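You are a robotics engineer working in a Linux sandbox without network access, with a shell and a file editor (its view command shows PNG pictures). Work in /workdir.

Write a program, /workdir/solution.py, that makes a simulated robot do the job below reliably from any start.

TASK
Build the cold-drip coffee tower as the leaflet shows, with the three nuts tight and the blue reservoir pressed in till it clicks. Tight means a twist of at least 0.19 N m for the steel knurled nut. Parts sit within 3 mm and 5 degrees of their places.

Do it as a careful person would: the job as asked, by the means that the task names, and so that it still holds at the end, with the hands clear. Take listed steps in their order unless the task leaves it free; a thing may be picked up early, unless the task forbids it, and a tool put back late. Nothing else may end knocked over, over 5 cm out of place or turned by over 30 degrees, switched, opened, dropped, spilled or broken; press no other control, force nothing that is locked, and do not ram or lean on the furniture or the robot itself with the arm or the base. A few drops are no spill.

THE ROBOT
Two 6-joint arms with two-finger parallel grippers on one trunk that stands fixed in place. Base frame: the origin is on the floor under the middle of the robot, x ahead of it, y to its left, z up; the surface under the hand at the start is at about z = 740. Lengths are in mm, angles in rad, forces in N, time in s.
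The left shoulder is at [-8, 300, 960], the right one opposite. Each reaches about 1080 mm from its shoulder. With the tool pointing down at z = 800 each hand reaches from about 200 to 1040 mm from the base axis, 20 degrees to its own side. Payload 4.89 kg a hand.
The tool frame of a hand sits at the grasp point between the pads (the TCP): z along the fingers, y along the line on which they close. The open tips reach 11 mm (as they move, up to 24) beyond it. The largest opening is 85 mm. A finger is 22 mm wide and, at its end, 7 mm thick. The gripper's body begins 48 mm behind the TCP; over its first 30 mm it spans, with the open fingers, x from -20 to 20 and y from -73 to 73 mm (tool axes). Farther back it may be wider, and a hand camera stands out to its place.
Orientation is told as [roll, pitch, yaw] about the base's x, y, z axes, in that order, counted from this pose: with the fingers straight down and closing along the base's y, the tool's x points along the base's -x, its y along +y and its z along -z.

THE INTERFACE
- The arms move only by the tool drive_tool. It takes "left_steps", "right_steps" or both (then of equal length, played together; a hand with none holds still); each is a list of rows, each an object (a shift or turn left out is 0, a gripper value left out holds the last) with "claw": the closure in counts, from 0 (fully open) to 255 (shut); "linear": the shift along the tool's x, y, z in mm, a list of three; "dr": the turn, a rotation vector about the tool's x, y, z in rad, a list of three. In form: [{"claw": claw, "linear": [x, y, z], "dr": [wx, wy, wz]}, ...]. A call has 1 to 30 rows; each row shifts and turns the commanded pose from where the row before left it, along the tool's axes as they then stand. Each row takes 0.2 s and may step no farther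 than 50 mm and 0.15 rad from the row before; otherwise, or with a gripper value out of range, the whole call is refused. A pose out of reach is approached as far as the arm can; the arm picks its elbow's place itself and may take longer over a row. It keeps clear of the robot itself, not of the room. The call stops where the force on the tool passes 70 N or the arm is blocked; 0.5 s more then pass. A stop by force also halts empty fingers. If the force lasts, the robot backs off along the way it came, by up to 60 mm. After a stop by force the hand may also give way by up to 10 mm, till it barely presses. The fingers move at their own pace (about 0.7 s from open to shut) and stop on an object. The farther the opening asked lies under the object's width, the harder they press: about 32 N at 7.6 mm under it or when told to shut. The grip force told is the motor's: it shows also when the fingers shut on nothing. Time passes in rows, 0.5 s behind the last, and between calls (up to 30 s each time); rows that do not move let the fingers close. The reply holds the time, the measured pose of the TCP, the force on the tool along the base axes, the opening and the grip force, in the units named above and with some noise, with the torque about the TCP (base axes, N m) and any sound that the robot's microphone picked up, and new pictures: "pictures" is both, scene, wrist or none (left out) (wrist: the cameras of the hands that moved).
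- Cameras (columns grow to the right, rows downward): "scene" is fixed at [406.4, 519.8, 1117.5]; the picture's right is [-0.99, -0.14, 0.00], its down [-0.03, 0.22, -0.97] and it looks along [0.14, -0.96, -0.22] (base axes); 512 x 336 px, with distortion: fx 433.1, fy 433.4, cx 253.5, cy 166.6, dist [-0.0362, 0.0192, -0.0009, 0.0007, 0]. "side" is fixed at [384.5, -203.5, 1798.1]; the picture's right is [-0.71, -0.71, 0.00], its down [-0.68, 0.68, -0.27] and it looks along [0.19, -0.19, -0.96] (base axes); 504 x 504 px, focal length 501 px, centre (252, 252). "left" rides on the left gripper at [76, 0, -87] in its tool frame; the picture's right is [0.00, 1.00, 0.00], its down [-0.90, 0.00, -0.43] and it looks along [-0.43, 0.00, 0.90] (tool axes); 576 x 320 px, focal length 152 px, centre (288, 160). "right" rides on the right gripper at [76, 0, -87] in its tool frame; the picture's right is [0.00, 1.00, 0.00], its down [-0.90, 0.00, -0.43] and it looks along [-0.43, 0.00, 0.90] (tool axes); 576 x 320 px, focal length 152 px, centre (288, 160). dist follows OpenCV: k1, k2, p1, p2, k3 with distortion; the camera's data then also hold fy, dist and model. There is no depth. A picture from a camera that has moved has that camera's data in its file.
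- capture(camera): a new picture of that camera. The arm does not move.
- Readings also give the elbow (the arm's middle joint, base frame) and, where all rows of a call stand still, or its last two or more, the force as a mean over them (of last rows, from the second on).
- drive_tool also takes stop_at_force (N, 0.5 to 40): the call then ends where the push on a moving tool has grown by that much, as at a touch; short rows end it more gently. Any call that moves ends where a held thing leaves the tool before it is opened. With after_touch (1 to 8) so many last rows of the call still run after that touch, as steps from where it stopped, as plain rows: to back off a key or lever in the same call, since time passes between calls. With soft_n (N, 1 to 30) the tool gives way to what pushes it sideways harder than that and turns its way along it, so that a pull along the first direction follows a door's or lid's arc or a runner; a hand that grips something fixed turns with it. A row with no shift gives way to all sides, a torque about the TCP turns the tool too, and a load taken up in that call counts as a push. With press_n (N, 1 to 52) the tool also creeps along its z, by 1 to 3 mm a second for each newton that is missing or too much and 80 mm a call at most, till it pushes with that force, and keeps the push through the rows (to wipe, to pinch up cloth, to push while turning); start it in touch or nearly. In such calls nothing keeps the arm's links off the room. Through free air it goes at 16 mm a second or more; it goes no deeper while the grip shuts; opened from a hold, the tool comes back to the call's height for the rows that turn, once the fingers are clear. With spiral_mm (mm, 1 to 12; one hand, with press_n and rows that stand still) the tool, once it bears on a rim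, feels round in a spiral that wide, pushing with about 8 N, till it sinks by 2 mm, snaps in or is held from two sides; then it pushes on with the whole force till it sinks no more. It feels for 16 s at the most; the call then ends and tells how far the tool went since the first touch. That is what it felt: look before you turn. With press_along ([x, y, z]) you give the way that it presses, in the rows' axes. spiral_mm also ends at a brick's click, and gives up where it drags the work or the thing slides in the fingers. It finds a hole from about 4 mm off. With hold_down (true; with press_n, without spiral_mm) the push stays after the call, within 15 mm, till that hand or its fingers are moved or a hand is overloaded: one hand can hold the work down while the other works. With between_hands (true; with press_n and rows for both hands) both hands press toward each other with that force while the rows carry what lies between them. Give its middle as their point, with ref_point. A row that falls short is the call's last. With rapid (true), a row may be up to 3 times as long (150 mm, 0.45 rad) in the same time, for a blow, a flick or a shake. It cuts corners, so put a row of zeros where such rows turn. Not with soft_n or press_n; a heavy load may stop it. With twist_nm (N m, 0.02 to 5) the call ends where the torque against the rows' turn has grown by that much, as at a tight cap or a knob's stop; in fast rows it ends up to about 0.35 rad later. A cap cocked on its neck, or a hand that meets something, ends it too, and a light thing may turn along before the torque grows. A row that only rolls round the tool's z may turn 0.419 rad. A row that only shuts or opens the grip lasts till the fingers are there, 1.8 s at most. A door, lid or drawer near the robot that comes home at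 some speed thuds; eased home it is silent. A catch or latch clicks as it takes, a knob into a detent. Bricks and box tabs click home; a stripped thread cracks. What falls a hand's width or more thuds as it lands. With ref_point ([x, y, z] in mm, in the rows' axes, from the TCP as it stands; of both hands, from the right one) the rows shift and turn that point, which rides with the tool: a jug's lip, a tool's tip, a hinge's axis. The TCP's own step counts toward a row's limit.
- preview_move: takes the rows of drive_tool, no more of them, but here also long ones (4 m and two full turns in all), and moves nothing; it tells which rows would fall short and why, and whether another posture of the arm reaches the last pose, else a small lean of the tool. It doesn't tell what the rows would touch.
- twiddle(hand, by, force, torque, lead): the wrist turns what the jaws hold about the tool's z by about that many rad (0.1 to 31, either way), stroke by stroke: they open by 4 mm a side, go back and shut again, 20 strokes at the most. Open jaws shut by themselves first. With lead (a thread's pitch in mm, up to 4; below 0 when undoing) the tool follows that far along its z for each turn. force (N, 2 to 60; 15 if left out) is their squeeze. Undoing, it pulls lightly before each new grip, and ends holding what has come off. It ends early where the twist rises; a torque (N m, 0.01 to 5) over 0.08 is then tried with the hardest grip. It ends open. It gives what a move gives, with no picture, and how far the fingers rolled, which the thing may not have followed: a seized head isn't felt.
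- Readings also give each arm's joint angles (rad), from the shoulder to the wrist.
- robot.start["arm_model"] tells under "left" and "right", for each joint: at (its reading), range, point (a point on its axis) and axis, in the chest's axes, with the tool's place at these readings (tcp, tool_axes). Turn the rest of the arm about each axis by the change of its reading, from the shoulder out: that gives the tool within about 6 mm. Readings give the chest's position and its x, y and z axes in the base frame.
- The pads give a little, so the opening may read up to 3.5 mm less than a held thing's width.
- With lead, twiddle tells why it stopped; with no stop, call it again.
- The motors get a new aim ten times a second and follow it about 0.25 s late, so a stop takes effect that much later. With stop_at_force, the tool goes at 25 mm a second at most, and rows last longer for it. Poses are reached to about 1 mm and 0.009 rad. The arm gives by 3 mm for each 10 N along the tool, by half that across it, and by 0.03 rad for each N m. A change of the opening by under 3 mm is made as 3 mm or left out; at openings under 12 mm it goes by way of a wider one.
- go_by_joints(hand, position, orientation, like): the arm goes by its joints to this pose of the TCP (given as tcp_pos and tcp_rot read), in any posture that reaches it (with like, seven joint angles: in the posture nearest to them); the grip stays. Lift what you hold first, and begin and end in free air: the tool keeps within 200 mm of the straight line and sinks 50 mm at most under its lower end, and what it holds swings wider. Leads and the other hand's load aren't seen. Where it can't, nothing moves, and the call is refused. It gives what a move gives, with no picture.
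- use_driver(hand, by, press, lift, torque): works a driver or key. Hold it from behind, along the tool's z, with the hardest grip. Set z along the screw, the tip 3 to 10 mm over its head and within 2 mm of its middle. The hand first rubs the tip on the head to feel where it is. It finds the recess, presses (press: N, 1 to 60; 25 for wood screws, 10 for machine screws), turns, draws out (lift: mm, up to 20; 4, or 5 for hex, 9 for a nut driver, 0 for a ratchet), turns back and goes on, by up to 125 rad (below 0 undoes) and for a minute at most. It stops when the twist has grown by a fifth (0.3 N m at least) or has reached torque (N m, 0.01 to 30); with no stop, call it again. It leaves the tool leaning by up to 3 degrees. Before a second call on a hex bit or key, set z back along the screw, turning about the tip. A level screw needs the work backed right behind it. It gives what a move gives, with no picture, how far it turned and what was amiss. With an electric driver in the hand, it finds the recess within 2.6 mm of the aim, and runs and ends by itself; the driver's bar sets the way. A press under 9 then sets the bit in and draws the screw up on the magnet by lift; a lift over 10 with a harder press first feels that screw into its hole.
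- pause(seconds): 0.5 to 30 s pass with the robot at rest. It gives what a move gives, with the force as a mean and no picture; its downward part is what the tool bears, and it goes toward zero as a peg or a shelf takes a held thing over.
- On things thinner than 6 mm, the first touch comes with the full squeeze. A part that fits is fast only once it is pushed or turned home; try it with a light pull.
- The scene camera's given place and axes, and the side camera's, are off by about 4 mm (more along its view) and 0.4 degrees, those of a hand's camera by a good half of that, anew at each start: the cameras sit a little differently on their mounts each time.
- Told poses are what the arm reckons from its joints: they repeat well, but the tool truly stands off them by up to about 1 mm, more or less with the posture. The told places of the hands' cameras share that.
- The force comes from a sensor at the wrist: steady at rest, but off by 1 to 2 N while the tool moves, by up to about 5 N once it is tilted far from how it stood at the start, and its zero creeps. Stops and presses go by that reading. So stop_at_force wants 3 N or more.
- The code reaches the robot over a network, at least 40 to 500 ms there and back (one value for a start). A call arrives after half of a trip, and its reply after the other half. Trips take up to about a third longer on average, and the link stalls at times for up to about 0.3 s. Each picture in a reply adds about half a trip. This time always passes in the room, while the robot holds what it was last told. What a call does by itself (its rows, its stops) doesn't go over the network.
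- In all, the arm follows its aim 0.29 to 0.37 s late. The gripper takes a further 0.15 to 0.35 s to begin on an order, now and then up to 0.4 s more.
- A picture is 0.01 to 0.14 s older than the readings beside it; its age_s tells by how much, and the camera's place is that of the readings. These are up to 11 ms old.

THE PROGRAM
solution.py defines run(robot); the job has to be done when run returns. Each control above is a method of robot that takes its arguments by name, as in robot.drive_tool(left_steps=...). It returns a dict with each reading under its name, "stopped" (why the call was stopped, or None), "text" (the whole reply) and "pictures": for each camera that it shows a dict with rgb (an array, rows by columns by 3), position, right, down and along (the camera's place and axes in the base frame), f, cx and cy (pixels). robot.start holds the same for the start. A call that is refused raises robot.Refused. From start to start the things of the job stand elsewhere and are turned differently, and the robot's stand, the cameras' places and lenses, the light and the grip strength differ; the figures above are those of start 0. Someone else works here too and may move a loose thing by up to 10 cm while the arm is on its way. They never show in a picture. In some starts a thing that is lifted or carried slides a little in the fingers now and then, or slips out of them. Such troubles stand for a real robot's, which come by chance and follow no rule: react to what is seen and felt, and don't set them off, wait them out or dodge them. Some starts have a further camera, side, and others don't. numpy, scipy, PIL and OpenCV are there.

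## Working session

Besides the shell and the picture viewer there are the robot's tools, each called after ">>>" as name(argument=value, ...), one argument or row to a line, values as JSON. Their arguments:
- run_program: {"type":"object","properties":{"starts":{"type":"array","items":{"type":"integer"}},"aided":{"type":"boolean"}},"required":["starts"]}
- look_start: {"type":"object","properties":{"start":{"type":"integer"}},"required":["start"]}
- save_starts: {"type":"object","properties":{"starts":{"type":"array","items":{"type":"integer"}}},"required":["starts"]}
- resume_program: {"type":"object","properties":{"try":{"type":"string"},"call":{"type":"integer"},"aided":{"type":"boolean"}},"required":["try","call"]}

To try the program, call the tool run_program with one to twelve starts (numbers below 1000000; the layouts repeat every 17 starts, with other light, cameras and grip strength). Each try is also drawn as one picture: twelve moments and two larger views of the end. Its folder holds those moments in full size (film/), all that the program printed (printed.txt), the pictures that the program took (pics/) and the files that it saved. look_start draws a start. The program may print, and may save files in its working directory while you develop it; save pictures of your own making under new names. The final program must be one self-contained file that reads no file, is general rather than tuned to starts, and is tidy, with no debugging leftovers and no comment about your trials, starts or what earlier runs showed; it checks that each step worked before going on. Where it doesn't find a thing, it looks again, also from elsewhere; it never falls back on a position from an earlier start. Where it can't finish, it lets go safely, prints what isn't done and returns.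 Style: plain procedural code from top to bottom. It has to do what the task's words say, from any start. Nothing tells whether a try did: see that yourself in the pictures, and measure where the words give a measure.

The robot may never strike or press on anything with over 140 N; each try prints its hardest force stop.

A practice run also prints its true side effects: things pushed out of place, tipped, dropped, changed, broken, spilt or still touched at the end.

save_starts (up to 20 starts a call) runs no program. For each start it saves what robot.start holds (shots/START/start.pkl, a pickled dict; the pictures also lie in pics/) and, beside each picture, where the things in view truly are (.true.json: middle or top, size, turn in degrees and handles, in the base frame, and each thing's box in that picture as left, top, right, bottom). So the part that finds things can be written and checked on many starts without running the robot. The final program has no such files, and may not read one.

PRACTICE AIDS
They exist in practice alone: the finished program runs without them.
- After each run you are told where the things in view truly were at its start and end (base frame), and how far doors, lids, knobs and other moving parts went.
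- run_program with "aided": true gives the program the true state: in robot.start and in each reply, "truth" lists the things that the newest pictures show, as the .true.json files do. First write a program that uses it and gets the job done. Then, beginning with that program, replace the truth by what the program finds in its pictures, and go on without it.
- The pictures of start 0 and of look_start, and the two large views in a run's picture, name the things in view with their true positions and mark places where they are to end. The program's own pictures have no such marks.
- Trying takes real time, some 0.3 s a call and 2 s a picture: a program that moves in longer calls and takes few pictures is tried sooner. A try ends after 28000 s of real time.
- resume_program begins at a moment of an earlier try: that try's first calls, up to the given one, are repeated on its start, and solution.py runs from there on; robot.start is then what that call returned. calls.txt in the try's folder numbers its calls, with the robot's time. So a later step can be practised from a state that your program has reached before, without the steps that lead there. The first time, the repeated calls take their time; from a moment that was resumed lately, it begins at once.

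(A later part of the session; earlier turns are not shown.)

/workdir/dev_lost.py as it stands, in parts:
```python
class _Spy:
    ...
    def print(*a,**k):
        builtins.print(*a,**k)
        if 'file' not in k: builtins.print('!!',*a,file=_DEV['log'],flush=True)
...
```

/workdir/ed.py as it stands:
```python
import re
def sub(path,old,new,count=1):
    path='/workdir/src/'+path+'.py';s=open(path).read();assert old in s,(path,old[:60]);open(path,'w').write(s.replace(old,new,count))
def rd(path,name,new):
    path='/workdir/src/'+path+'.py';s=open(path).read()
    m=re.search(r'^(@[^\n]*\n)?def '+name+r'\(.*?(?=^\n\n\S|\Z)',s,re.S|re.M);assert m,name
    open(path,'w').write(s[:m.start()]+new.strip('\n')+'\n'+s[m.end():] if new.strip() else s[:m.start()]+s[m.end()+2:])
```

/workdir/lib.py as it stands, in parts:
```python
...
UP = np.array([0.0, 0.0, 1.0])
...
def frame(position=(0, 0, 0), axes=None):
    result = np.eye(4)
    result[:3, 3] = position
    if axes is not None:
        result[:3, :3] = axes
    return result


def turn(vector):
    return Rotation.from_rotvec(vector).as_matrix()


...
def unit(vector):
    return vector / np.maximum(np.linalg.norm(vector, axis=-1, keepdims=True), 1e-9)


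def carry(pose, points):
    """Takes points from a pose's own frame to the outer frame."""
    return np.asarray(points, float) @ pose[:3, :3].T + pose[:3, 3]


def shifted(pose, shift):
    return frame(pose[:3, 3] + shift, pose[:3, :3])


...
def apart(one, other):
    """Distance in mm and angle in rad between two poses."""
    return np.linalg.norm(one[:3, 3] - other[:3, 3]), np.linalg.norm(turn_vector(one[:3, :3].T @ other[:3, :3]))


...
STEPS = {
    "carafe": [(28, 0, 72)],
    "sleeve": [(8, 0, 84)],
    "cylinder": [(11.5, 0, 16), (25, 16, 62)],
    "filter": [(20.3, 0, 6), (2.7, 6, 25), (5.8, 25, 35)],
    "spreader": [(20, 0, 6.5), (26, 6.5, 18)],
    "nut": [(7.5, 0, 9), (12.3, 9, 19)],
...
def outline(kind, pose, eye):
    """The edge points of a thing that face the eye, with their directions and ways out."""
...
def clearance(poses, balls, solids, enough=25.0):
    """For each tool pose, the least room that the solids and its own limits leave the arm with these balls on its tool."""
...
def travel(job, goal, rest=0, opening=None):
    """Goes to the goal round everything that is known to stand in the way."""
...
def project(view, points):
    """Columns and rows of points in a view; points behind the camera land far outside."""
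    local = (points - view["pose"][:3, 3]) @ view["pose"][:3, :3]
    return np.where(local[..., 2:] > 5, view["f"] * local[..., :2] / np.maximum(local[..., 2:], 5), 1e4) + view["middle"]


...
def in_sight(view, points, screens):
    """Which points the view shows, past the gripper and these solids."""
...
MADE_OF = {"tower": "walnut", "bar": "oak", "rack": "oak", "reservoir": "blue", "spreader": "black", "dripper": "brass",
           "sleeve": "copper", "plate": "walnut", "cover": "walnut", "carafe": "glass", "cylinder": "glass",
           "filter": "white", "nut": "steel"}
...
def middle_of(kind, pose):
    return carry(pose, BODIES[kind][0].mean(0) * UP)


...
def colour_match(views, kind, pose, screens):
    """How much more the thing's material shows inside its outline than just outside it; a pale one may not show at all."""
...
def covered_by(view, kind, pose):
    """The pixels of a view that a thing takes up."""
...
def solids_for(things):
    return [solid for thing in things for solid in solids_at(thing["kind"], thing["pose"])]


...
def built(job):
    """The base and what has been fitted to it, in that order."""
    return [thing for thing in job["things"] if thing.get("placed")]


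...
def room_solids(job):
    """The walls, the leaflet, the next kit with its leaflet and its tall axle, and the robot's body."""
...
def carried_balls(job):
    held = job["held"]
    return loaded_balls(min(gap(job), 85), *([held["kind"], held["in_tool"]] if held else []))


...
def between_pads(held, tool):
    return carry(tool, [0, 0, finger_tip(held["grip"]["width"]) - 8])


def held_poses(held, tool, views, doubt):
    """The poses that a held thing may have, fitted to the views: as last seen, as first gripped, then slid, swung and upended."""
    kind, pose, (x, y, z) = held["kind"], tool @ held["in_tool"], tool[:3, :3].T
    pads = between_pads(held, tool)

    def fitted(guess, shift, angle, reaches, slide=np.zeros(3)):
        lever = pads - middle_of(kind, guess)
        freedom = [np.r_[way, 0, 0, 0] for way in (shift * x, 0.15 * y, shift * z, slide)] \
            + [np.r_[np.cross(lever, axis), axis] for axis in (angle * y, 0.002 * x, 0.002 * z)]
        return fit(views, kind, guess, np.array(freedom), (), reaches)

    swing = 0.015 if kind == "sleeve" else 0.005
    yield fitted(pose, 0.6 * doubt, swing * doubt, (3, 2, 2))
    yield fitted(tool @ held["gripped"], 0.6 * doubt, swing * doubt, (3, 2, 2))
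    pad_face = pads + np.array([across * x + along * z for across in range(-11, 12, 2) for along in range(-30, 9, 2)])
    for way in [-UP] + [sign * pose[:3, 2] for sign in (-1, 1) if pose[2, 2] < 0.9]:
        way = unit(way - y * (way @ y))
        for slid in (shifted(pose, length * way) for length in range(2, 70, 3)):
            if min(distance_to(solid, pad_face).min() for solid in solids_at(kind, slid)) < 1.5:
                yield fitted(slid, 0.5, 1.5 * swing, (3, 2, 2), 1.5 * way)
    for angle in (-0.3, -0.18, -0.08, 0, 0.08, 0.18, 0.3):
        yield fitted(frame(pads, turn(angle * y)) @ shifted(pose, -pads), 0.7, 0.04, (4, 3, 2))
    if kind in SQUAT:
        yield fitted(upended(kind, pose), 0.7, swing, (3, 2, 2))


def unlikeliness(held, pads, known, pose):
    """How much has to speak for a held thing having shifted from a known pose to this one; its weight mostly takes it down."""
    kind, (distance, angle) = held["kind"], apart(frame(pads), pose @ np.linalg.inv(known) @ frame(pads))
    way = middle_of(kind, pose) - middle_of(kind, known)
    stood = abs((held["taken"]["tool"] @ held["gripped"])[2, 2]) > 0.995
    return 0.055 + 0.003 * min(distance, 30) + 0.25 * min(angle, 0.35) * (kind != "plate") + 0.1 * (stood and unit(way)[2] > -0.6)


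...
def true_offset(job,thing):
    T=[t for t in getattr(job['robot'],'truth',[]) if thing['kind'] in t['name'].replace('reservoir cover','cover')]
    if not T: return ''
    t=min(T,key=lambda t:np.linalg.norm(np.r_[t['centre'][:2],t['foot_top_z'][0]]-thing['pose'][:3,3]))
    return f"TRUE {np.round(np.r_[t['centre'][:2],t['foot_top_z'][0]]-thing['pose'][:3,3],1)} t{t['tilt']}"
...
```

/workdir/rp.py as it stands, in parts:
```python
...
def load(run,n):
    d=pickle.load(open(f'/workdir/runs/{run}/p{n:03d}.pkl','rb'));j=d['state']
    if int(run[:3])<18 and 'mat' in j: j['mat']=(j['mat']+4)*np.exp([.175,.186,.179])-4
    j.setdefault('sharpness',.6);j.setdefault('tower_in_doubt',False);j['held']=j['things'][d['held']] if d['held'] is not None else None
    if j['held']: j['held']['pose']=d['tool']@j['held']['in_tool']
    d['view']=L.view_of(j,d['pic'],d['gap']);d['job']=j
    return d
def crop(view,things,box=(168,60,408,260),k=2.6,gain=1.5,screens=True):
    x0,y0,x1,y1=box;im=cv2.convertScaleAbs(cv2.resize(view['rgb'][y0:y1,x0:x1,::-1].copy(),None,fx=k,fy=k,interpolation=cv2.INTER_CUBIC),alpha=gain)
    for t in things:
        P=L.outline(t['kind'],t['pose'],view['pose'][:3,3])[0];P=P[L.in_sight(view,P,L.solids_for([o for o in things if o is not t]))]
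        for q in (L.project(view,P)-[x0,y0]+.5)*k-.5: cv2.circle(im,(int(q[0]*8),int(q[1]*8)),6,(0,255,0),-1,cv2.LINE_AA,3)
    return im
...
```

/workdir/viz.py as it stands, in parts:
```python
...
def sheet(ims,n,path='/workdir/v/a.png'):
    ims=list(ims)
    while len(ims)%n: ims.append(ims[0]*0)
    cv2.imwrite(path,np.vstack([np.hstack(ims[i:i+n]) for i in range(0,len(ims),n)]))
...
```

View /workdir/v/a.png

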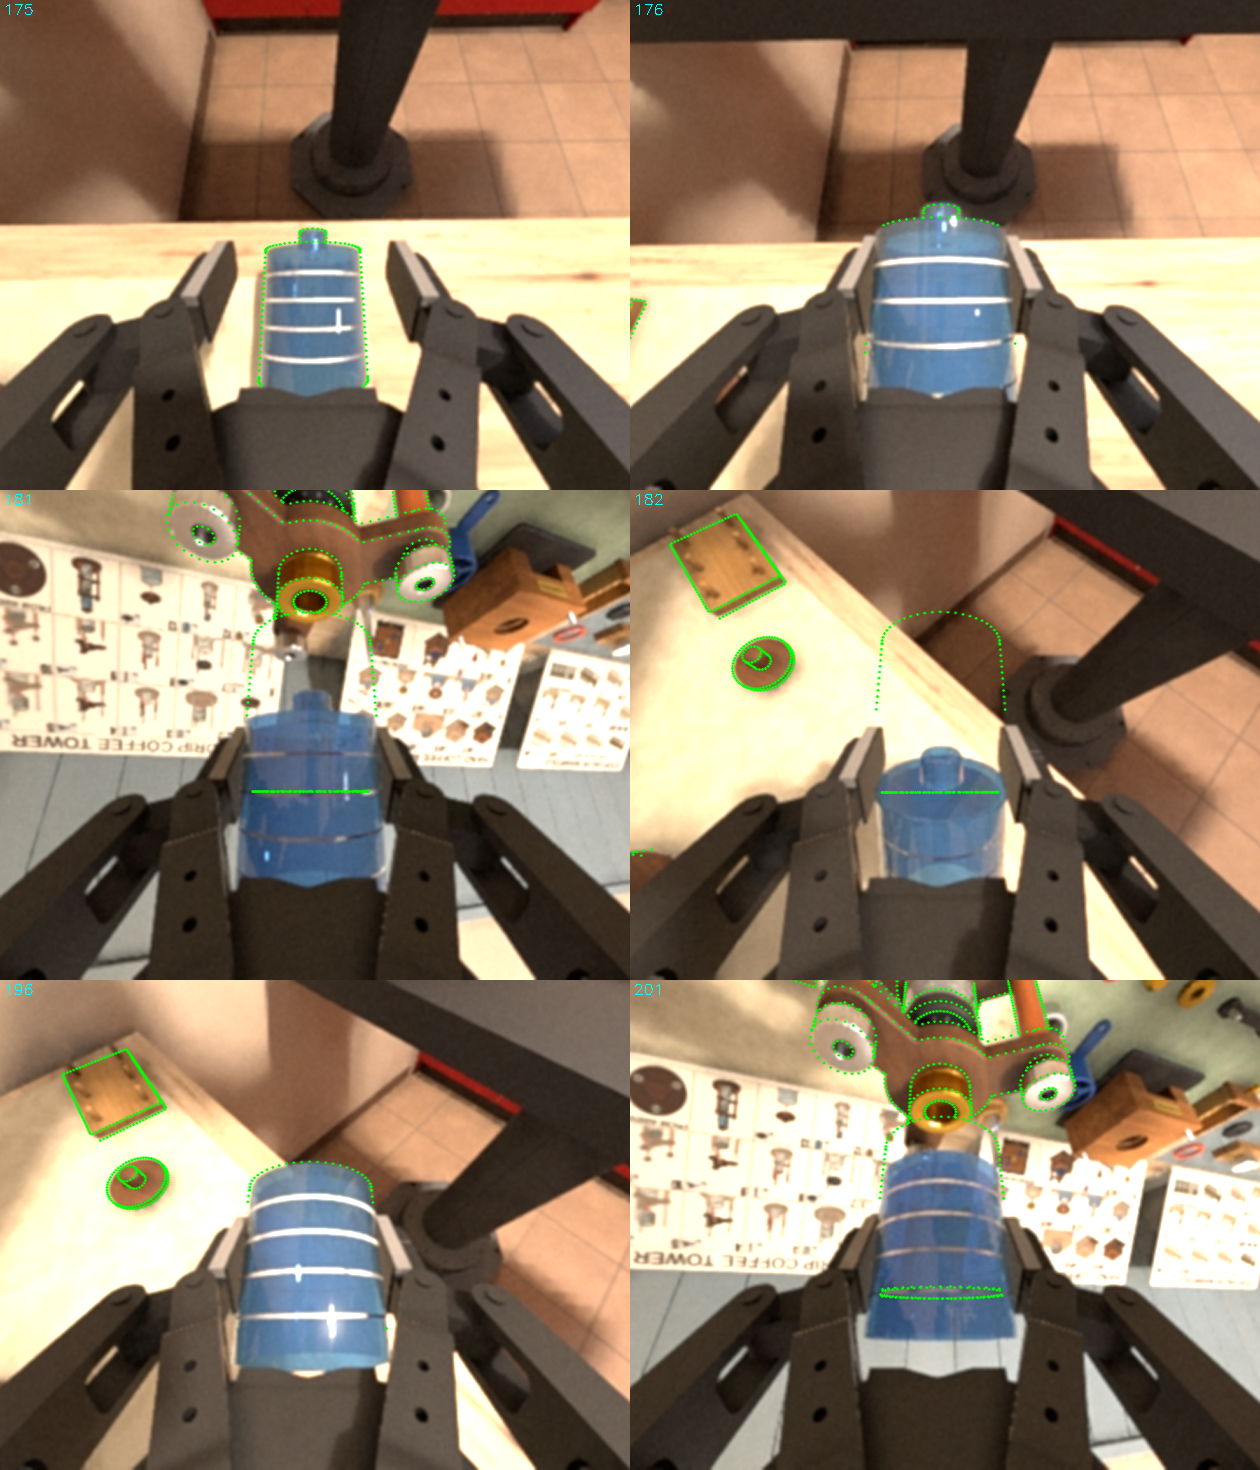

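```bash
cd /workdir && cat > q.py <<'E'
from rp import *
np.set_printoptions(precision=2,suppress=True,linewidth=200)
ims=[]
for n in (88,89,90,91):
    d=load('021_start39',n);ims.append(crop(d['view'],d['job']['things'],box=(208,70,368,230),k=3.2,gain=1.8));cv2.putText(ims[-1],str(n),(3,14),0,.5,(255,255,0),1)
    h=d['job']['held']
    print(n,d['gap'],None if not h else (h['pose'][:3,3],h['pose'][:3,2]),[(t['centre'],t['foot_top_z'],t['tilt']) for t in d['truth'] if 'spreader' in t['name']])
sheet(ims,2)
print(load('021_start39',88)['job']['held']['grip'])
E
python q.py; cat tinh2.py; cat tseat.py
```

```text
88 51.3 (array([534.96, -54.  , 853.83]), array([ 0., -0.,  1.])) [([536.0, -54.0, 863.0], [854.0, 872.0], 0)]
89 50.9 (array([ 814.79, -142.31,  925.58]), array([-0.,  0.,  1.])) [([808.0, -142.0, 935.0], [925.0, 944.0], 1)]
90 50.9 (array([ 783.39, -194.19,  917.56]), array([ 0.01, -0.  ,  1.  ])) [([777.0, -195.0, 934.0], [925.0, 943.0], 0)]
91 85.1 None [([781.0, -195.0, 911.0], [897.0, 924.0], 10)]
{'tool': array([[-1.  ,  0.  ,  0.  ,  0.  ],
       [ 0.  ,  1.  ,  0.  ,  0.  ],
       [ 0.  ,  0.  , -1.  , 29.45],
       [ 0.  ,  0.  ,  0.  ,  1.  ]]), 'width': 52, 'lean': 0, 'cost': np.float64(3.2614988416881108)}
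from rp import *
import glob,os
for run in sys.argv[1:]:
    prev=None
    for f in sorted(glob.glob(f'runs/{run}/p*.pkl')):
        d=pickle.load(open(f,'rb'))
        if d['held'] is None or not d['truth']: prev=None;continue
        h=d['state']['things'][d['held']];pose=d['tool']@h['in_tool'];k=h['kind']
        T=[t for t in d['truth'] if k in t['name'].replace('reservoir cover','cover')]
        if not T: continue
        c=L.carry(pose,[0,0,(L.STEPS[k][-1][2] if k in L.STEPS else 12)/2])
        t=min(T,key=lambda t:np.linalg.norm(np.array(t['centre'])-c))
        off=np.array(t['centre'])-c;tilt=np.degrees(np.arccos(min(1,pose[2,2])))
        if np.linalg.norm(off)<40 and (np.linalg.norm(off)>2.5 or abs(tilt-t['tilt'])>2.5):
            print(run[4:],f[-7:-4],k,h['grip']['lean'],'off',np.round(off,1),'tilt',round(tilt),t['tilt'])
from rp import *
import re,collections
R=collections.defaultdict(list)
for run in sys.argv[1:]:
    txt=open(f'runs/{run}/log.txt').read().split('== step ')[1:]
    for i,t in enumerate(txt):
        m=re.findall(r'  opened[^\n]*\n(?:  feel[^\n]*\n)*  pic (\d+)\n  tower (\S+).*\n  seen',t)
        if not m: continue
        n=int(m[-1][0]);d=load(run,n);job=d['job'];v=d['view'];st=L.LEAFLET[i];k=st['kind'];home=L.home_of(job,st)
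        th=dict(kind=k,pose=home,placed=True);S=L.screens_of(job,th);F=np.diag([1,1,1.5,.03,.03,.005])
        job['things'].append(th);mo,sc=L.fit_tower(job,[v],1.5,.01,(4,3,2));job['things'].pop()
        def rate(v,g,S):
            p,s=L.fit([v],k,g,F,S,(4,3,2));return s+.5*L.colour_match([v],k,p,S),L.differs(k,p,g)
        a,da=rate(v,mo@home,S);up,_=rate(v,L.shifted(mo@home,8*L.UP),S)
        e=load(run,n-2);b,db=rate(L.past_load(e['job'],e['view']),home,S)
        R[k].append((run[2:]+f':{i}',sc,a,da,up,b,db))
for k,r in R.items():
    A=np.array([x[1:] for x in r]);q=lambda x:np.round(np.percentile(x,[0,5,50,95,100]),2)
    print(k,len(r),'tw',q(A[:,0]),'there',q(A[:,1]),'ratio',q(A[:,1]/A[:,0]),'d',q(A[:,2])[2:],'absent ratio',q(A[:,4]/A[:,0]*(A[:,5]<3.5))[2:])
    print('    worst',[(x[0],*np.round(x[1:4],2).tolist()) for x in sorted(r,key=lambda x:x[2]/x[1])[:3]])
```

View /workdir/v/a.png

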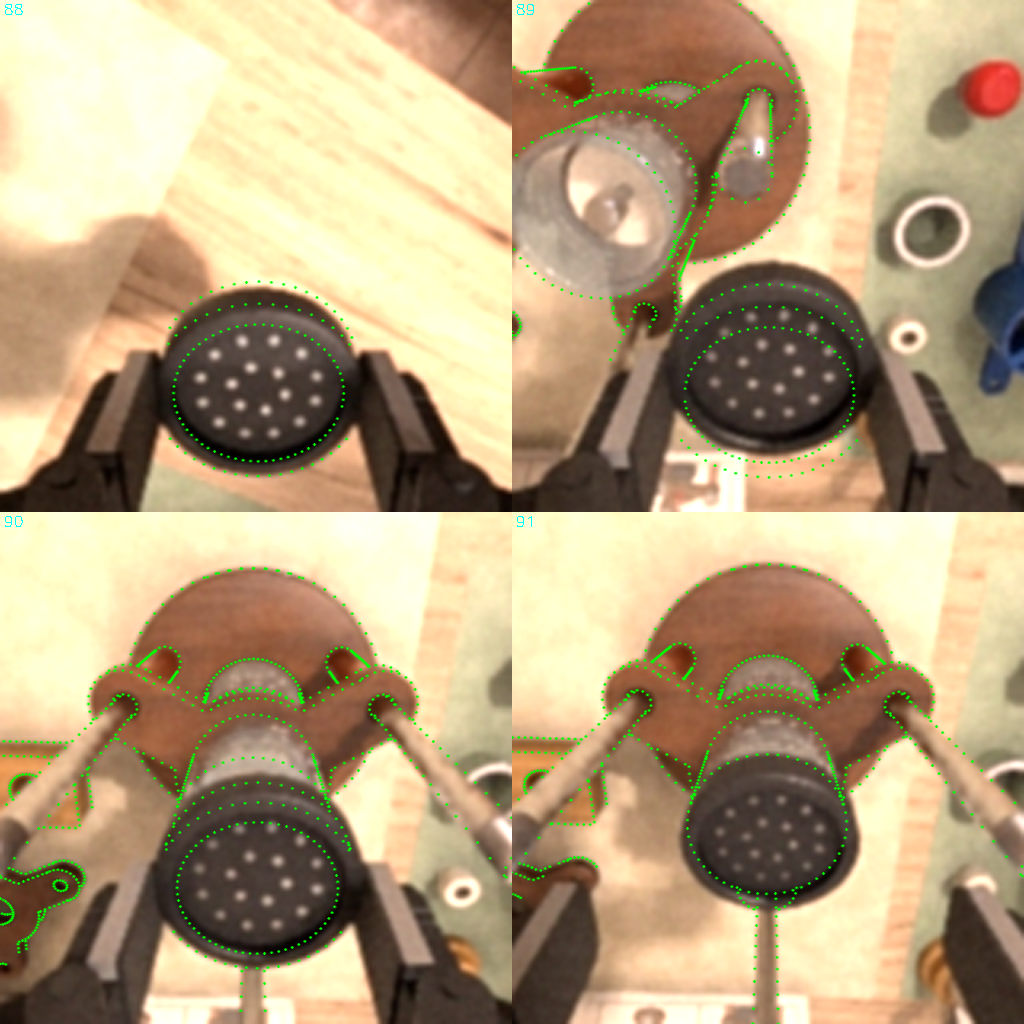

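```bash
cd /workdir && cat > tslide.py <<'E'
from rp import *
import glob,os
np.set_printoptions(precision=1,suppress=True,linewidth=200)
cases=[];holds=0
for run in sorted(glob.glob('runs/01[6789]_*')+glob.glob('runs/02*')):
    prev=None
    for f in sorted(glob.glob(f'{run}/p*.pkl')):
        try: d=pickle.load(open(f,'rb'))
        except Exception: continue
        if d['held'] is None or not d['truth']: prev=None;continue
        h=d['state']['things'][d['held']];pose=d['tool']@h['in_tool'];k=h['kind']
        T=[t for t in d['truth'] if k in t['name'].replace('reservoir cover','cover')]
        if not T or k=='reservoir': continue
        mid=[0,0,(L.STEPS[k][-1][2] if k in L.STEPS else 12)/2]
        c=L.carry(pose,mid)
        t=min(T,key=lambda t:np.linalg.norm(np.array(t['centre'])-c))
        if np.linalg.norm(np.array(t['centre'])-c)>50: continue
        loc=L.carry(np.linalg.inv(d['tool']),t['centre'])
        first=prev is None
        if first: holds+=1;prev=(L.carry(h['in_tool'],mid) if k!='plate' else loc,0)
        tilt=t['tilt']-np.degrees(np.arccos(min(1,(d['tool']@h.get('gripped',h['in_tool']))[2,2])))
        dl=loc-prev[0]
        if (np.linalg.norm(dl)>2.6 or abs(tilt-prev[1])>3.5) and not (k=='plate' and abs(tilt-prev[1])<3.5 and 0):
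            print(run[5:],f[-7:-4],k,h['grip']['lean'],'lift' if first else 'carry','tool',dl,'world',d['tool'][:3,:3]@dl,'dtilt',round(tilt-prev[1]))
        prev=(loc,tilt)
print(holds)
E
python tslide.py
```

```text
016_start12 014 carafe 0 lift tool [-0.  -0.6  8.6] world [ 0.1 -0.5 -8.6] dtilt 1
016_start12 135 cover 15 carry tool [ 1.5 -1.2  4.4] world [-0.  -1.2 -4.7] dtilt 0
016_start9 076 sleeve -15 carry tool [-1.4 -0.7  3. ] world [ 0.6 -0.7 -3.3] dtilt 1
016_start9 138 cover -15 lift tool [-0.1  0.5  3.2] world [-0.6  0.7 -3.2] dtilt 2
017_start11 021 sleeve 38 carry tool [-0.   1.1  2.7] world [-1.1  1.6 -2.1] dtilt 7
017_start11 022 sleeve 38 carry tool [-0.6 -0.1  0.3] world [0.1 0.7 0.1] dtilt -6
017_start11 158 nut 0 lift tool [ 0.7 -0.5  0.2] world [-0.8 -0.3 -0.2] dtilt 180
017_start11 197 nut 0 lift tool [ 1.3  0.6 27. ] world [ -1.6   0.2 -27. ] dtilt 180
017_start11 238 nut 0 lift tool [ 1.4  0.1 26.7] world [ -1.5  -0.4 -26.7] dtilt 180
017_start11 254 nut 0 lift tool [-0.2  0.3 27.2] world [  0.1   0.5 -27.2] dtilt 180
017_start14 020 sleeve 38 lift tool [17.2 -0.6 20.8] world [ -0.2   0.8 -27. ] dtilt 0
017_start14 022 sleeve 38 carry tool [-0.1 -0.2  0.2] world [ 0.3 -0.2  0. ] dtilt 15
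017_start14 076 plate -15 lift tool [0. 0. 0.] world [0. 0. 0.] dtilt 180
017_start14 128 sleeve 70 lift tool [ 1.   0.1 -0.4] world [-0.6  0.3  0.9] dtilt -34
017_start14 129 sleeve 70 carry tool [-0.4  0.2  0.1] world [0.2 0.2 0.4] dtilt 213
017_start3 020 sleeve 38 lift tool [ 2.2 -0.8 -1.3] world [-1.6  2.1 -0.3] dtilt -1
017_start8 047 carafe 0 lift tool [-0.6 -0.5 11.8] world [  0.4  -0.7 -11.8] dtilt 1
017_start8 053 sleeve 38 lift tool [3.5 0.2 3.8] world [ 0.1  0.5 -5.2] dtilt 0
017_start8 060 sleeve 38 carry tool [-0.6 -0.5 -0.5] world [-0.1 -0.5  0.7] dtilt -17
017_start8 061 sleeve 38 carry tool [ 0.5  0.1 -0.2] world [-0.4  0.3  0. ] dtilt 33
017_start8 098 sleeve 38 carry tool [ 0.3 -0.1 -0.2] world [-0.4  0.1 -0. ] dtilt -16
017_start8 099 sleeve 38 carry tool [ 0.2 -0.2  0.1] world [-0.3 -0.1 -0.2] dtilt 32
017_start8 104 sleeve 38 carry tool [ 1.7 -0.4 -1. ] world [-0.7 -1.9 -0.3] dtilt -29
017_start8 140 sleeve 38 carry tool [ 0.3 -0.3  0.7] world [ 0.1 -0.3 -0.7] dtilt -17
017_start8 141 sleeve 38 carry tool [-0.7 -0.1 -0.4] world [ 0.4 -0.4  0.7] dtilt 34
017_start8 145 sleeve 38 carry tool [ 1.6 -0.9 -1. ] world [-2.1 -0.4 -0.2] dtilt -30
017_start8 174 sleeve 38 carry tool [-0.4 -0.4 -0. ] world [ 0.1 -0.5  0.2] dtilt 8
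017_start8 179 sleeve 38 carry tool [-0.7 -0.9  0. ] world [ 0.8 -0.7  0.4] dtilt -14
017_start8 199 sleeve 38 carry tool [-0.4 -0.  -0.6] world [-0.  -0.1  0.7] dtilt -17
017_start8 200 sleeve 38 carry tool [ 0.7  0.7 -0.6] world [-1.1  0.2  0.3] dtilt 32
018_start15 042 plate -15 carry tool [-0.7  0.4  3. ] world [-0.4  0.1 -3.1] dtilt 3
018_start15 043 plate -15 carry tool [ 0.3  0.2 -0.4] world [-0.2 -0.1  0.4] dtilt -4
018_start26 098 plate -30 carry tool [-3.2 -0.5  5.6] world [ 0.4 -0.3 -6.5] dtilt 7
018_start3 020 sleeve 38 lift tool [ 2.3 -0.6 -2. ] world [-1.6  2.6  0.1] dtilt 1
018_start3 027 sleeve 38 lift tool [ 2.2 -1.1 -1.7] world [-2.   2.2  0. ] dtilt 1
018_start3 054 cylinder 0 lift tool [-0.6 -0.6  2.5] world [ 0.6 -0.6 -2.5] dtilt 0
018_start3 082 sleeve 15 lift tool [ 2.7  0.2 -0.8] world [-1.9  2.1  0.1] dtilt 0
018_start7 091 plate -15 carry tool [-1.3  0.9  3.3] world [ 0.4  0.9 -3.5] dtilt 5
018_start7 092 plate -15 carry tool [ 0.3 -0.2  0.3] world [-0.3 -0.2 -0.2] dtilt -9
018_start7 099 nut 0 carry tool [-3.9  0.3  6.1] world [ 3.9 -0.7 -6.1] dtilt 25
019_start18 020 sleeve 38 lift tool [ 2.9 -1.1 -1.1] world [ 0.6  3.2 -0.9] dtilt 1
019_start7 087 sleeve 0 lift tool [ 0.2  0.  10. ] world [ -0.    0.1 -10. ] dtilt -1
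019_start8 053 plate -15 carry tool [-1.  -0.6  3.6] world [-0.5 -0.3 -3.7] dtilt 4
019_start8 058 cylinder 0 carry tool [-0.   0.5  6.8] world [ 0.   0.5 -6.8] dtilt 0
020_start39 012 carafe 0 lift tool [ 0.2  0.8 36.3] world [ -0.    0.6 -36.3] dtilt 1
020_start39 013 carafe 0 carry tool [ 4.2 -0.6 -0.4] world [-4.2 -0.6  0.5] dtilt 8
020_start39 014 carafe 0 carry tool [ 2.4  0.5 -0.2] world [-0.8  2.3 -0.4] dtilt -22
020_start39 015 carafe 0 carry tool [-7.6 -0.2 -0.9] world [ 2.5 -4.6  5.7] dtilt 8
020_start39 016 carafe 0 carry tool [3.3 4.4 3.3] world [ 3.6  2.6 -4.6] dtilt -3
020_start39 017 carafe 0 carry tool [12.8 -1.  -4.3] world [-11.8  -5.1   4.2] dtilt 43
020_start39 018 carafe 0 carry tool [11.6 -1.6 -8.8] world [-10.9  -8.1   5.6] dtilt -1
020_start39 020 carafe 0 carry tool [ 0.5  0.  -0.1] world [0.4 0.2 0.3] dtilt 30
020_start58 047 cylinder 0 lift tool [ 0.6 -0.1 15. ] world [ -0.5  -0.  -15. ] dtilt 1
020_start60 049 plate -15 carry tool [-1.  -0.1  5.1] world [-0.1 -0.3 -5.2] dtilt 5
020_start60 050 plate -15 carry tool [ 0.7 -0.   0. ] world [-0.3 -0.6  0.1] dtilt -9
020_start60 061 cylinder -90 carry tool [-0.5  0.3 -0.2] world [ 0.2  0.3 -0.5] dtilt 6
020_start60 088 sleeve -15 lift tool [-3.2  0.4 13.1] world [ -0.1   0.4 -13.5] dtilt 0
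020_start60 094 sleeve -15 lift tool [-1.9 -0.1  8.4] world [-0.3  0.1 -8.6] dtilt 0
020_start67 081 sleeve 15 lift tool [ 2.2 -0.4 10.3] world [ -0.7  -0.1 -10.5] dtilt 0
020_start67 119 dripper 30 carry tool [3.  0.5 2.2] world [-1.6  0.  -3.4] dtilt 2
021_start39 089 spreader 0 carry tool [7.2 0.9 0.2] world [-7.2  0.7 -0.3] dtilt 1
021_start56 079 cylinder 15 lift tool [1.3 0.4 3.1] world [-0.   0.6 -3.3] dtilt 1
021_start68 089 sleeve 0 lift tool [2.6 0.4 0.5] world [-1.8  1.9 -0.5] dtilt 0
021_start70 026 sleeve 38 lift tool [ 2.4  0.  -1.4] world [-1.3  2.5 -0.4] dtilt 0
021_start70 038 sleeve 38 lift tool [ 1.4  0.8 -2.3] world [-1.1  2.4  0.9] dtilt 0
021_start73 012 carafe 0 lift tool [ 0.3  1.  38.6] world [ -0.1   0.9 -38.6] dtilt 2
021_start73 088 sleeve 15 carry tool [3.2 1.7 1.5] world [ 1.4 -2.8 -2.3] dtilt 0
021_start75 058 cylinder 0 carry tool [-0.2 -0.6  4.8] world [ 0.1 -0.6 -4.8] dtilt 1
021_start75 072 spreader 30 carry tool [ 4.2 -0.4  4.2] world [-0.7 -1.4 -5.7] dtilt 5
021_start75 081 sleeve 15 lift tool [ 2.5 -0.5  7.5] world [-0.7 -0.1 -7.9] dtilt 1
021_start81 031 carafe 0 carry tool [-0.5 -0.1  3. ] world [ 0.5 -0.2 -3. ] dtilt 4
021_start81 124 plate -15 carry tool [-0.4 -0.3  0.1] world [ 0.3 -0.3 -0.3] dtilt -6
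021_start81 134 nut 0 carry tool [ 0.4 -0.4  2.7] world [-0.4 -0.4 -2.7] dtilt 0
915
```

```bash
cd /workdir && cat > q.py <<'E'
from rp import *
np.set_printoptions(precision=1,suppress=True,linewidth=200)
d=load('021_start39',88);e=load('021_start39',89);j=d['job'];j['aim']=d['tool'];j['reply']={'right_finger_gap':d['gap']}
print(d['call'],e['call'])
P=[]
L.follow=lambda job,poses,rest=0,**o:P.extend(poses)
L.travel(j,e['tool'])
b=L.carried_balls(j);S=L.solids_for(L.built(j));R=L.room_solids(j)
for p in P: print(p[:3,3],p[:3,2]*10,p[:3,0]*10,L.clearance(p,b,S,60),L.clearance(p,b,R,60))
print(j['home'])
E
python q.py; sed -n 345,356p runs/021_start39/calls.txt; ls runs/021_start39/film
```

```text
349 351
[574.9 -49.6 894. ] [  0.6  -0.2 -10. ] [-9.  -4.4 -0.5] [60.] [60.]
[613.8 -45.6 905.2] [ 1.2 -0.5 -9.9] [-9.2 -3.8 -0.9] [60.] [60.]
[651.3 -42.2 917. ] [ 1.8 -0.7 -9.8] [-9.4 -3.2 -1.5] [60.] [59.]
[687.3 -39.5 929.2] [ 2.4 -1.  -9.7] [-9.4 -2.6 -2. ] [60.] [59.]
[721.7 -37.4 941.9] [ 2.9 -1.3 -9.5] [-9.4 -1.9 -2.6] [60.] [60.]
[754.4 -36.1 954.9] [ 3.5 -1.6 -9.3] [-9.4 -1.3 -3.3] [59.] [60.]
[785.2 -35.5 968.3] [ 4.  -1.9 -9. ] [-9.2 -0.6 -3.9] [60.] [60.]
[813.9 -35.6 982. ] [ 4.4 -2.1 -8.7] [-8.9  0.  -4.6] [60.] [60.]
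[813.9 -35.6 982. ] [ 4.4 -2.1 -8.7] [-8.9  0.  -4.6] [60.] [60.]
[818.8 -63.3 970.3] [ 3.4 -1.8 -9.2] [-9.4 -0.1 -3.4] [59.] [60.]
[820.  -90.5 961.7] [ 2.3 -1.3 -9.6] [-9.7 -0.2 -2.3] [49.] [60.]
[ 818.1 -116.9  956.8] [ 1.2 -0.7 -9.9] [-9.9 -0.2 -1.1] [31.] [60.]
[ 814.  -142.2  955.7] [  0.1  -0.  -10. ] [-10.   -0.3  -0.1] [17.] [60.]
[ 782.9 -194.   740. ]
345 878.6 s drive_tool
346 880.9 s drive_tool
347 882.7 s drive_tool
348 885.9 s drive_tool
349 886.4 s capture
350 890.9 s drive_tool
351 891.2 s capture
352 893.0 s drive_tool
353 894.8 s drive_tool
354 895.2 s capture
355 897.5 s drive_tool
356 898.7 s drive_tool
00_0s.png
01_75s.png
02_137s.png
03_232s.png
04_374s.png
05_593s.png
06_813s.png
07_1069s.png
08_1327s.png
09_1695s.png
10_2155s.png
11_2615s.png
```

```bash
cd /workdir && cat tinh.py; cat par.sh
```

```text
from rp import *
import glob,re
L._DEV['log']=sys.stdout
def inhand(run,ns=None):
  for f in sorted(glob.glob(f'runs/{run}/p*.pkl')):
    n=int(f[-7:-4]);d=pickle.load(open(f,'rb'))
    if d['held'] is None or (ns and n not in ns): continue
    d=load(run,n);j=d['job'];T=d['tool']
    from scipy.spatial.transform import Rotation as R
    j['reply']=dict(right_tcp_pos=T[:3,3],right_tcp_rot=R.from_matrix(T[:3,:3]@L.POINTING_DOWN).as_euler('xyz'),right_finger_gap=d['gap'])
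    print(n,j['held']['kind'][:3],end='');L.see_in_hand(j,[d['view']],1.0)
if __name__=='__main__':
  for a in sys.argv[1:]:
    r,*n=a.split(':');inhand(r,[int(x) for x in n[0].split(',')] if n else None)
#!/bin/bash
# usage: par.sh script.py a b c d ...   (splits args over 2 procs)
export OMP_NUM_THREADS=1 OPENBLAS_NUM_THREADS=1; S=$1; shift; A=(); B=(); i=0
for x in "$@"; do if ((i++%2)); then B+=($x); else A+=($x); fi; done
python3 $S ${A[@]} > /tmp/o1 2>&1 & python3 $S ${B[@]} > /tmp/o2 2>&1; wait; cat /tmp/o1 /tmp/o2
```

```bash
cd /workdir && cat > e8.py <<'E'
from ed import *
sub('60_act','''    for way in [-UP] + [sign * pose[:3, 2] for sign in (-1, 1) if pose[2, 2] < 0.9]:
        way = unit(way - y * (way @ y))
        for slid in (shifted(pose, length * way) for length in range(2, 70, 3)):
''','''    down, first_down = (unit(way - y * (way @ y)) for way in (-UP, -tool[:3, :3] @ held["taken"]["tool"][2, :3]))
    for way, farthest in [(down, 70), (first_down, 30 * (down @ first_down < 0.95)), (np.cross(y, down), 12), (np.cross(down, y), 12)]:
        for slid in (shifted(pose, length * way) for length in range(2, farthest, 3)):
''')
E
python e8.py; ./mk dev_main.py; cat > tih3.py <<'E'
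from rp import *
import glob
rng=np.random.default_rng(1)
def feats(h,tool,v,doubt,true):
    k=h['kind'];pads=L.between_pads(h,tool);eye=v['pose'][:3,3]
    poses,scores=zip(*L.held_poses(h,tool,[v],doubt));R=[]
    ends=np.outer([0,L.STEPS[k][-1][2]],L.UP) if k in L.STEPS else np.array([[56,0,0],[-28,48,0],[-28,-48,0.]])
    for i,(p,s) in enumerate(zip(poses,scores)):
        P=L.outline(k,p,eye)[0];P=P[L.in_sight(v,P,[])];px=L.project(v,P)
        cov=(L.covered_by(v,k,p)*v['open'])>0;sh=v['shows'][L.MADE_OF[k]]
        un=0 if i==0 else .02 if i==1 else min(L.unlikeliness(h,pads,kn,p) for kn in poses[:2])
        dist,ang=L.apart(L.frame(pads),p@np.linalg.inv(poses[0])@L.frame(pads));way=L.unit(L.middle_of(k,p)-L.middle_of(k,poses[0]))
        R.append([s,L.colour_match([v],k,p,[]),len(P),len(np.unique(np.round(px/2.5),axis=0)),cov.sum(),np.minimum(1.5*sh[cov],1).sum(),un,dist,ang,way[2],np.linalg.norm(L.carry(p,ends)-L.carry(true,ends),axis=1).max()])
    return np.array(R),poses
for run in sys.argv[1:]:
    out=[];last=None
    for f in sorted(glob.glob(f'runs/{run}/p*.pkl')):
        n=int(f[-7:-4]);d=pickle.load(open(f,'rb'))
        if d['held'] is None: last=None;continue
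        last=0 if last is None else last+1
        if last>2 or not d['truth']: continue
        d=load(run,n);j=d['job'];h=j['held'];k=h['kind'];T=d['tool'];v=dict(d['view'],pose=T@j['mount'])
        if k=='sleeve' and rng.uniform()<.6 or k=='nut' and rng.uniform()<.4: continue
        h['in_tool']=h['gripped'];doubt=1.0
        F,poses=feats(h,T,v,doubt,T@h['gripped'])
        mid=[0,0,(L.STEPS[k][-1][2] if k in L.STEPS else 12)/2]
        if k=='reservoir': true=poses[0];ok=True
        else:
            TT=[t for t in d['truth'] if k in t['name'].replace('reservoir cover','cover')]
            if not TT: continue
            t=min(TT,key=lambda t:np.linalg.norm(np.array(t['centre'])-L.carry(poses[0],mid)))
            e=[(np.linalg.norm(L.carry(p,mid)-t['centre']) if k!='plate' else abs(L.carry(p,mid)[2]-t['centre'][2]))+.3*abs(np.degrees(np.arccos(min(1,p[2,2])))-t['tilt']) for p in poses]
            i=0 if e[0]<3 else int(np.argmin(e));true=poses[i];ok=i==0
            if e[i]>3.5: continue
        out.append((run,n,k,h['grip']['lean'],'real' if ok else 'REALSLID',j['sharpness'],feats(h,T,v,doubt,true)[0]))
        if not ok: continue
        y=T[:3,1];dn=L.unit(-L.UP-y*(-L.UP@y));pads=L.between_pads(h,T)
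        far=k in('carafe','cylinder','sleeve','reservoir')
        for tag,M in (('down',L.frame(-dn*rng.uniform(3.5,9))),('far',L.frame(-dn*rng.uniform(9,22))),('side',L.frame(np.cross(y,dn)*rng.choice([-1,1])*rng.uniform(4,8))),('swing',L.frame(pads,L.turn(y*rng.choice([-1,1])*rng.uniform(.08,.25)))@L.frame(-pads))):
            if tag=='far' and not far: continue
            h['in_tool']=h['gripped']=np.linalg.inv(T)@M@true
            out.append((run,n,k,h['grip']['lean'],tag,j['sharpness'],feats(h,T,v,doubt,true)[0]))
    pickle.dump(out,open(f'data/ih_{run}.pkl','wb'))
E
time ./par.sh tih3.py 021_start{39,56,73,68,69,70,71,75,81,77} 020_start{39,48,51,53,55,58,60,62,64,67} 019_start{2,7,8,28} 018_start{6,7,26,15}; ls data/ih_* | wc -l
```

```text
28
real	9m25.227s
user	17m51.183s
sys	0m7.548s
```

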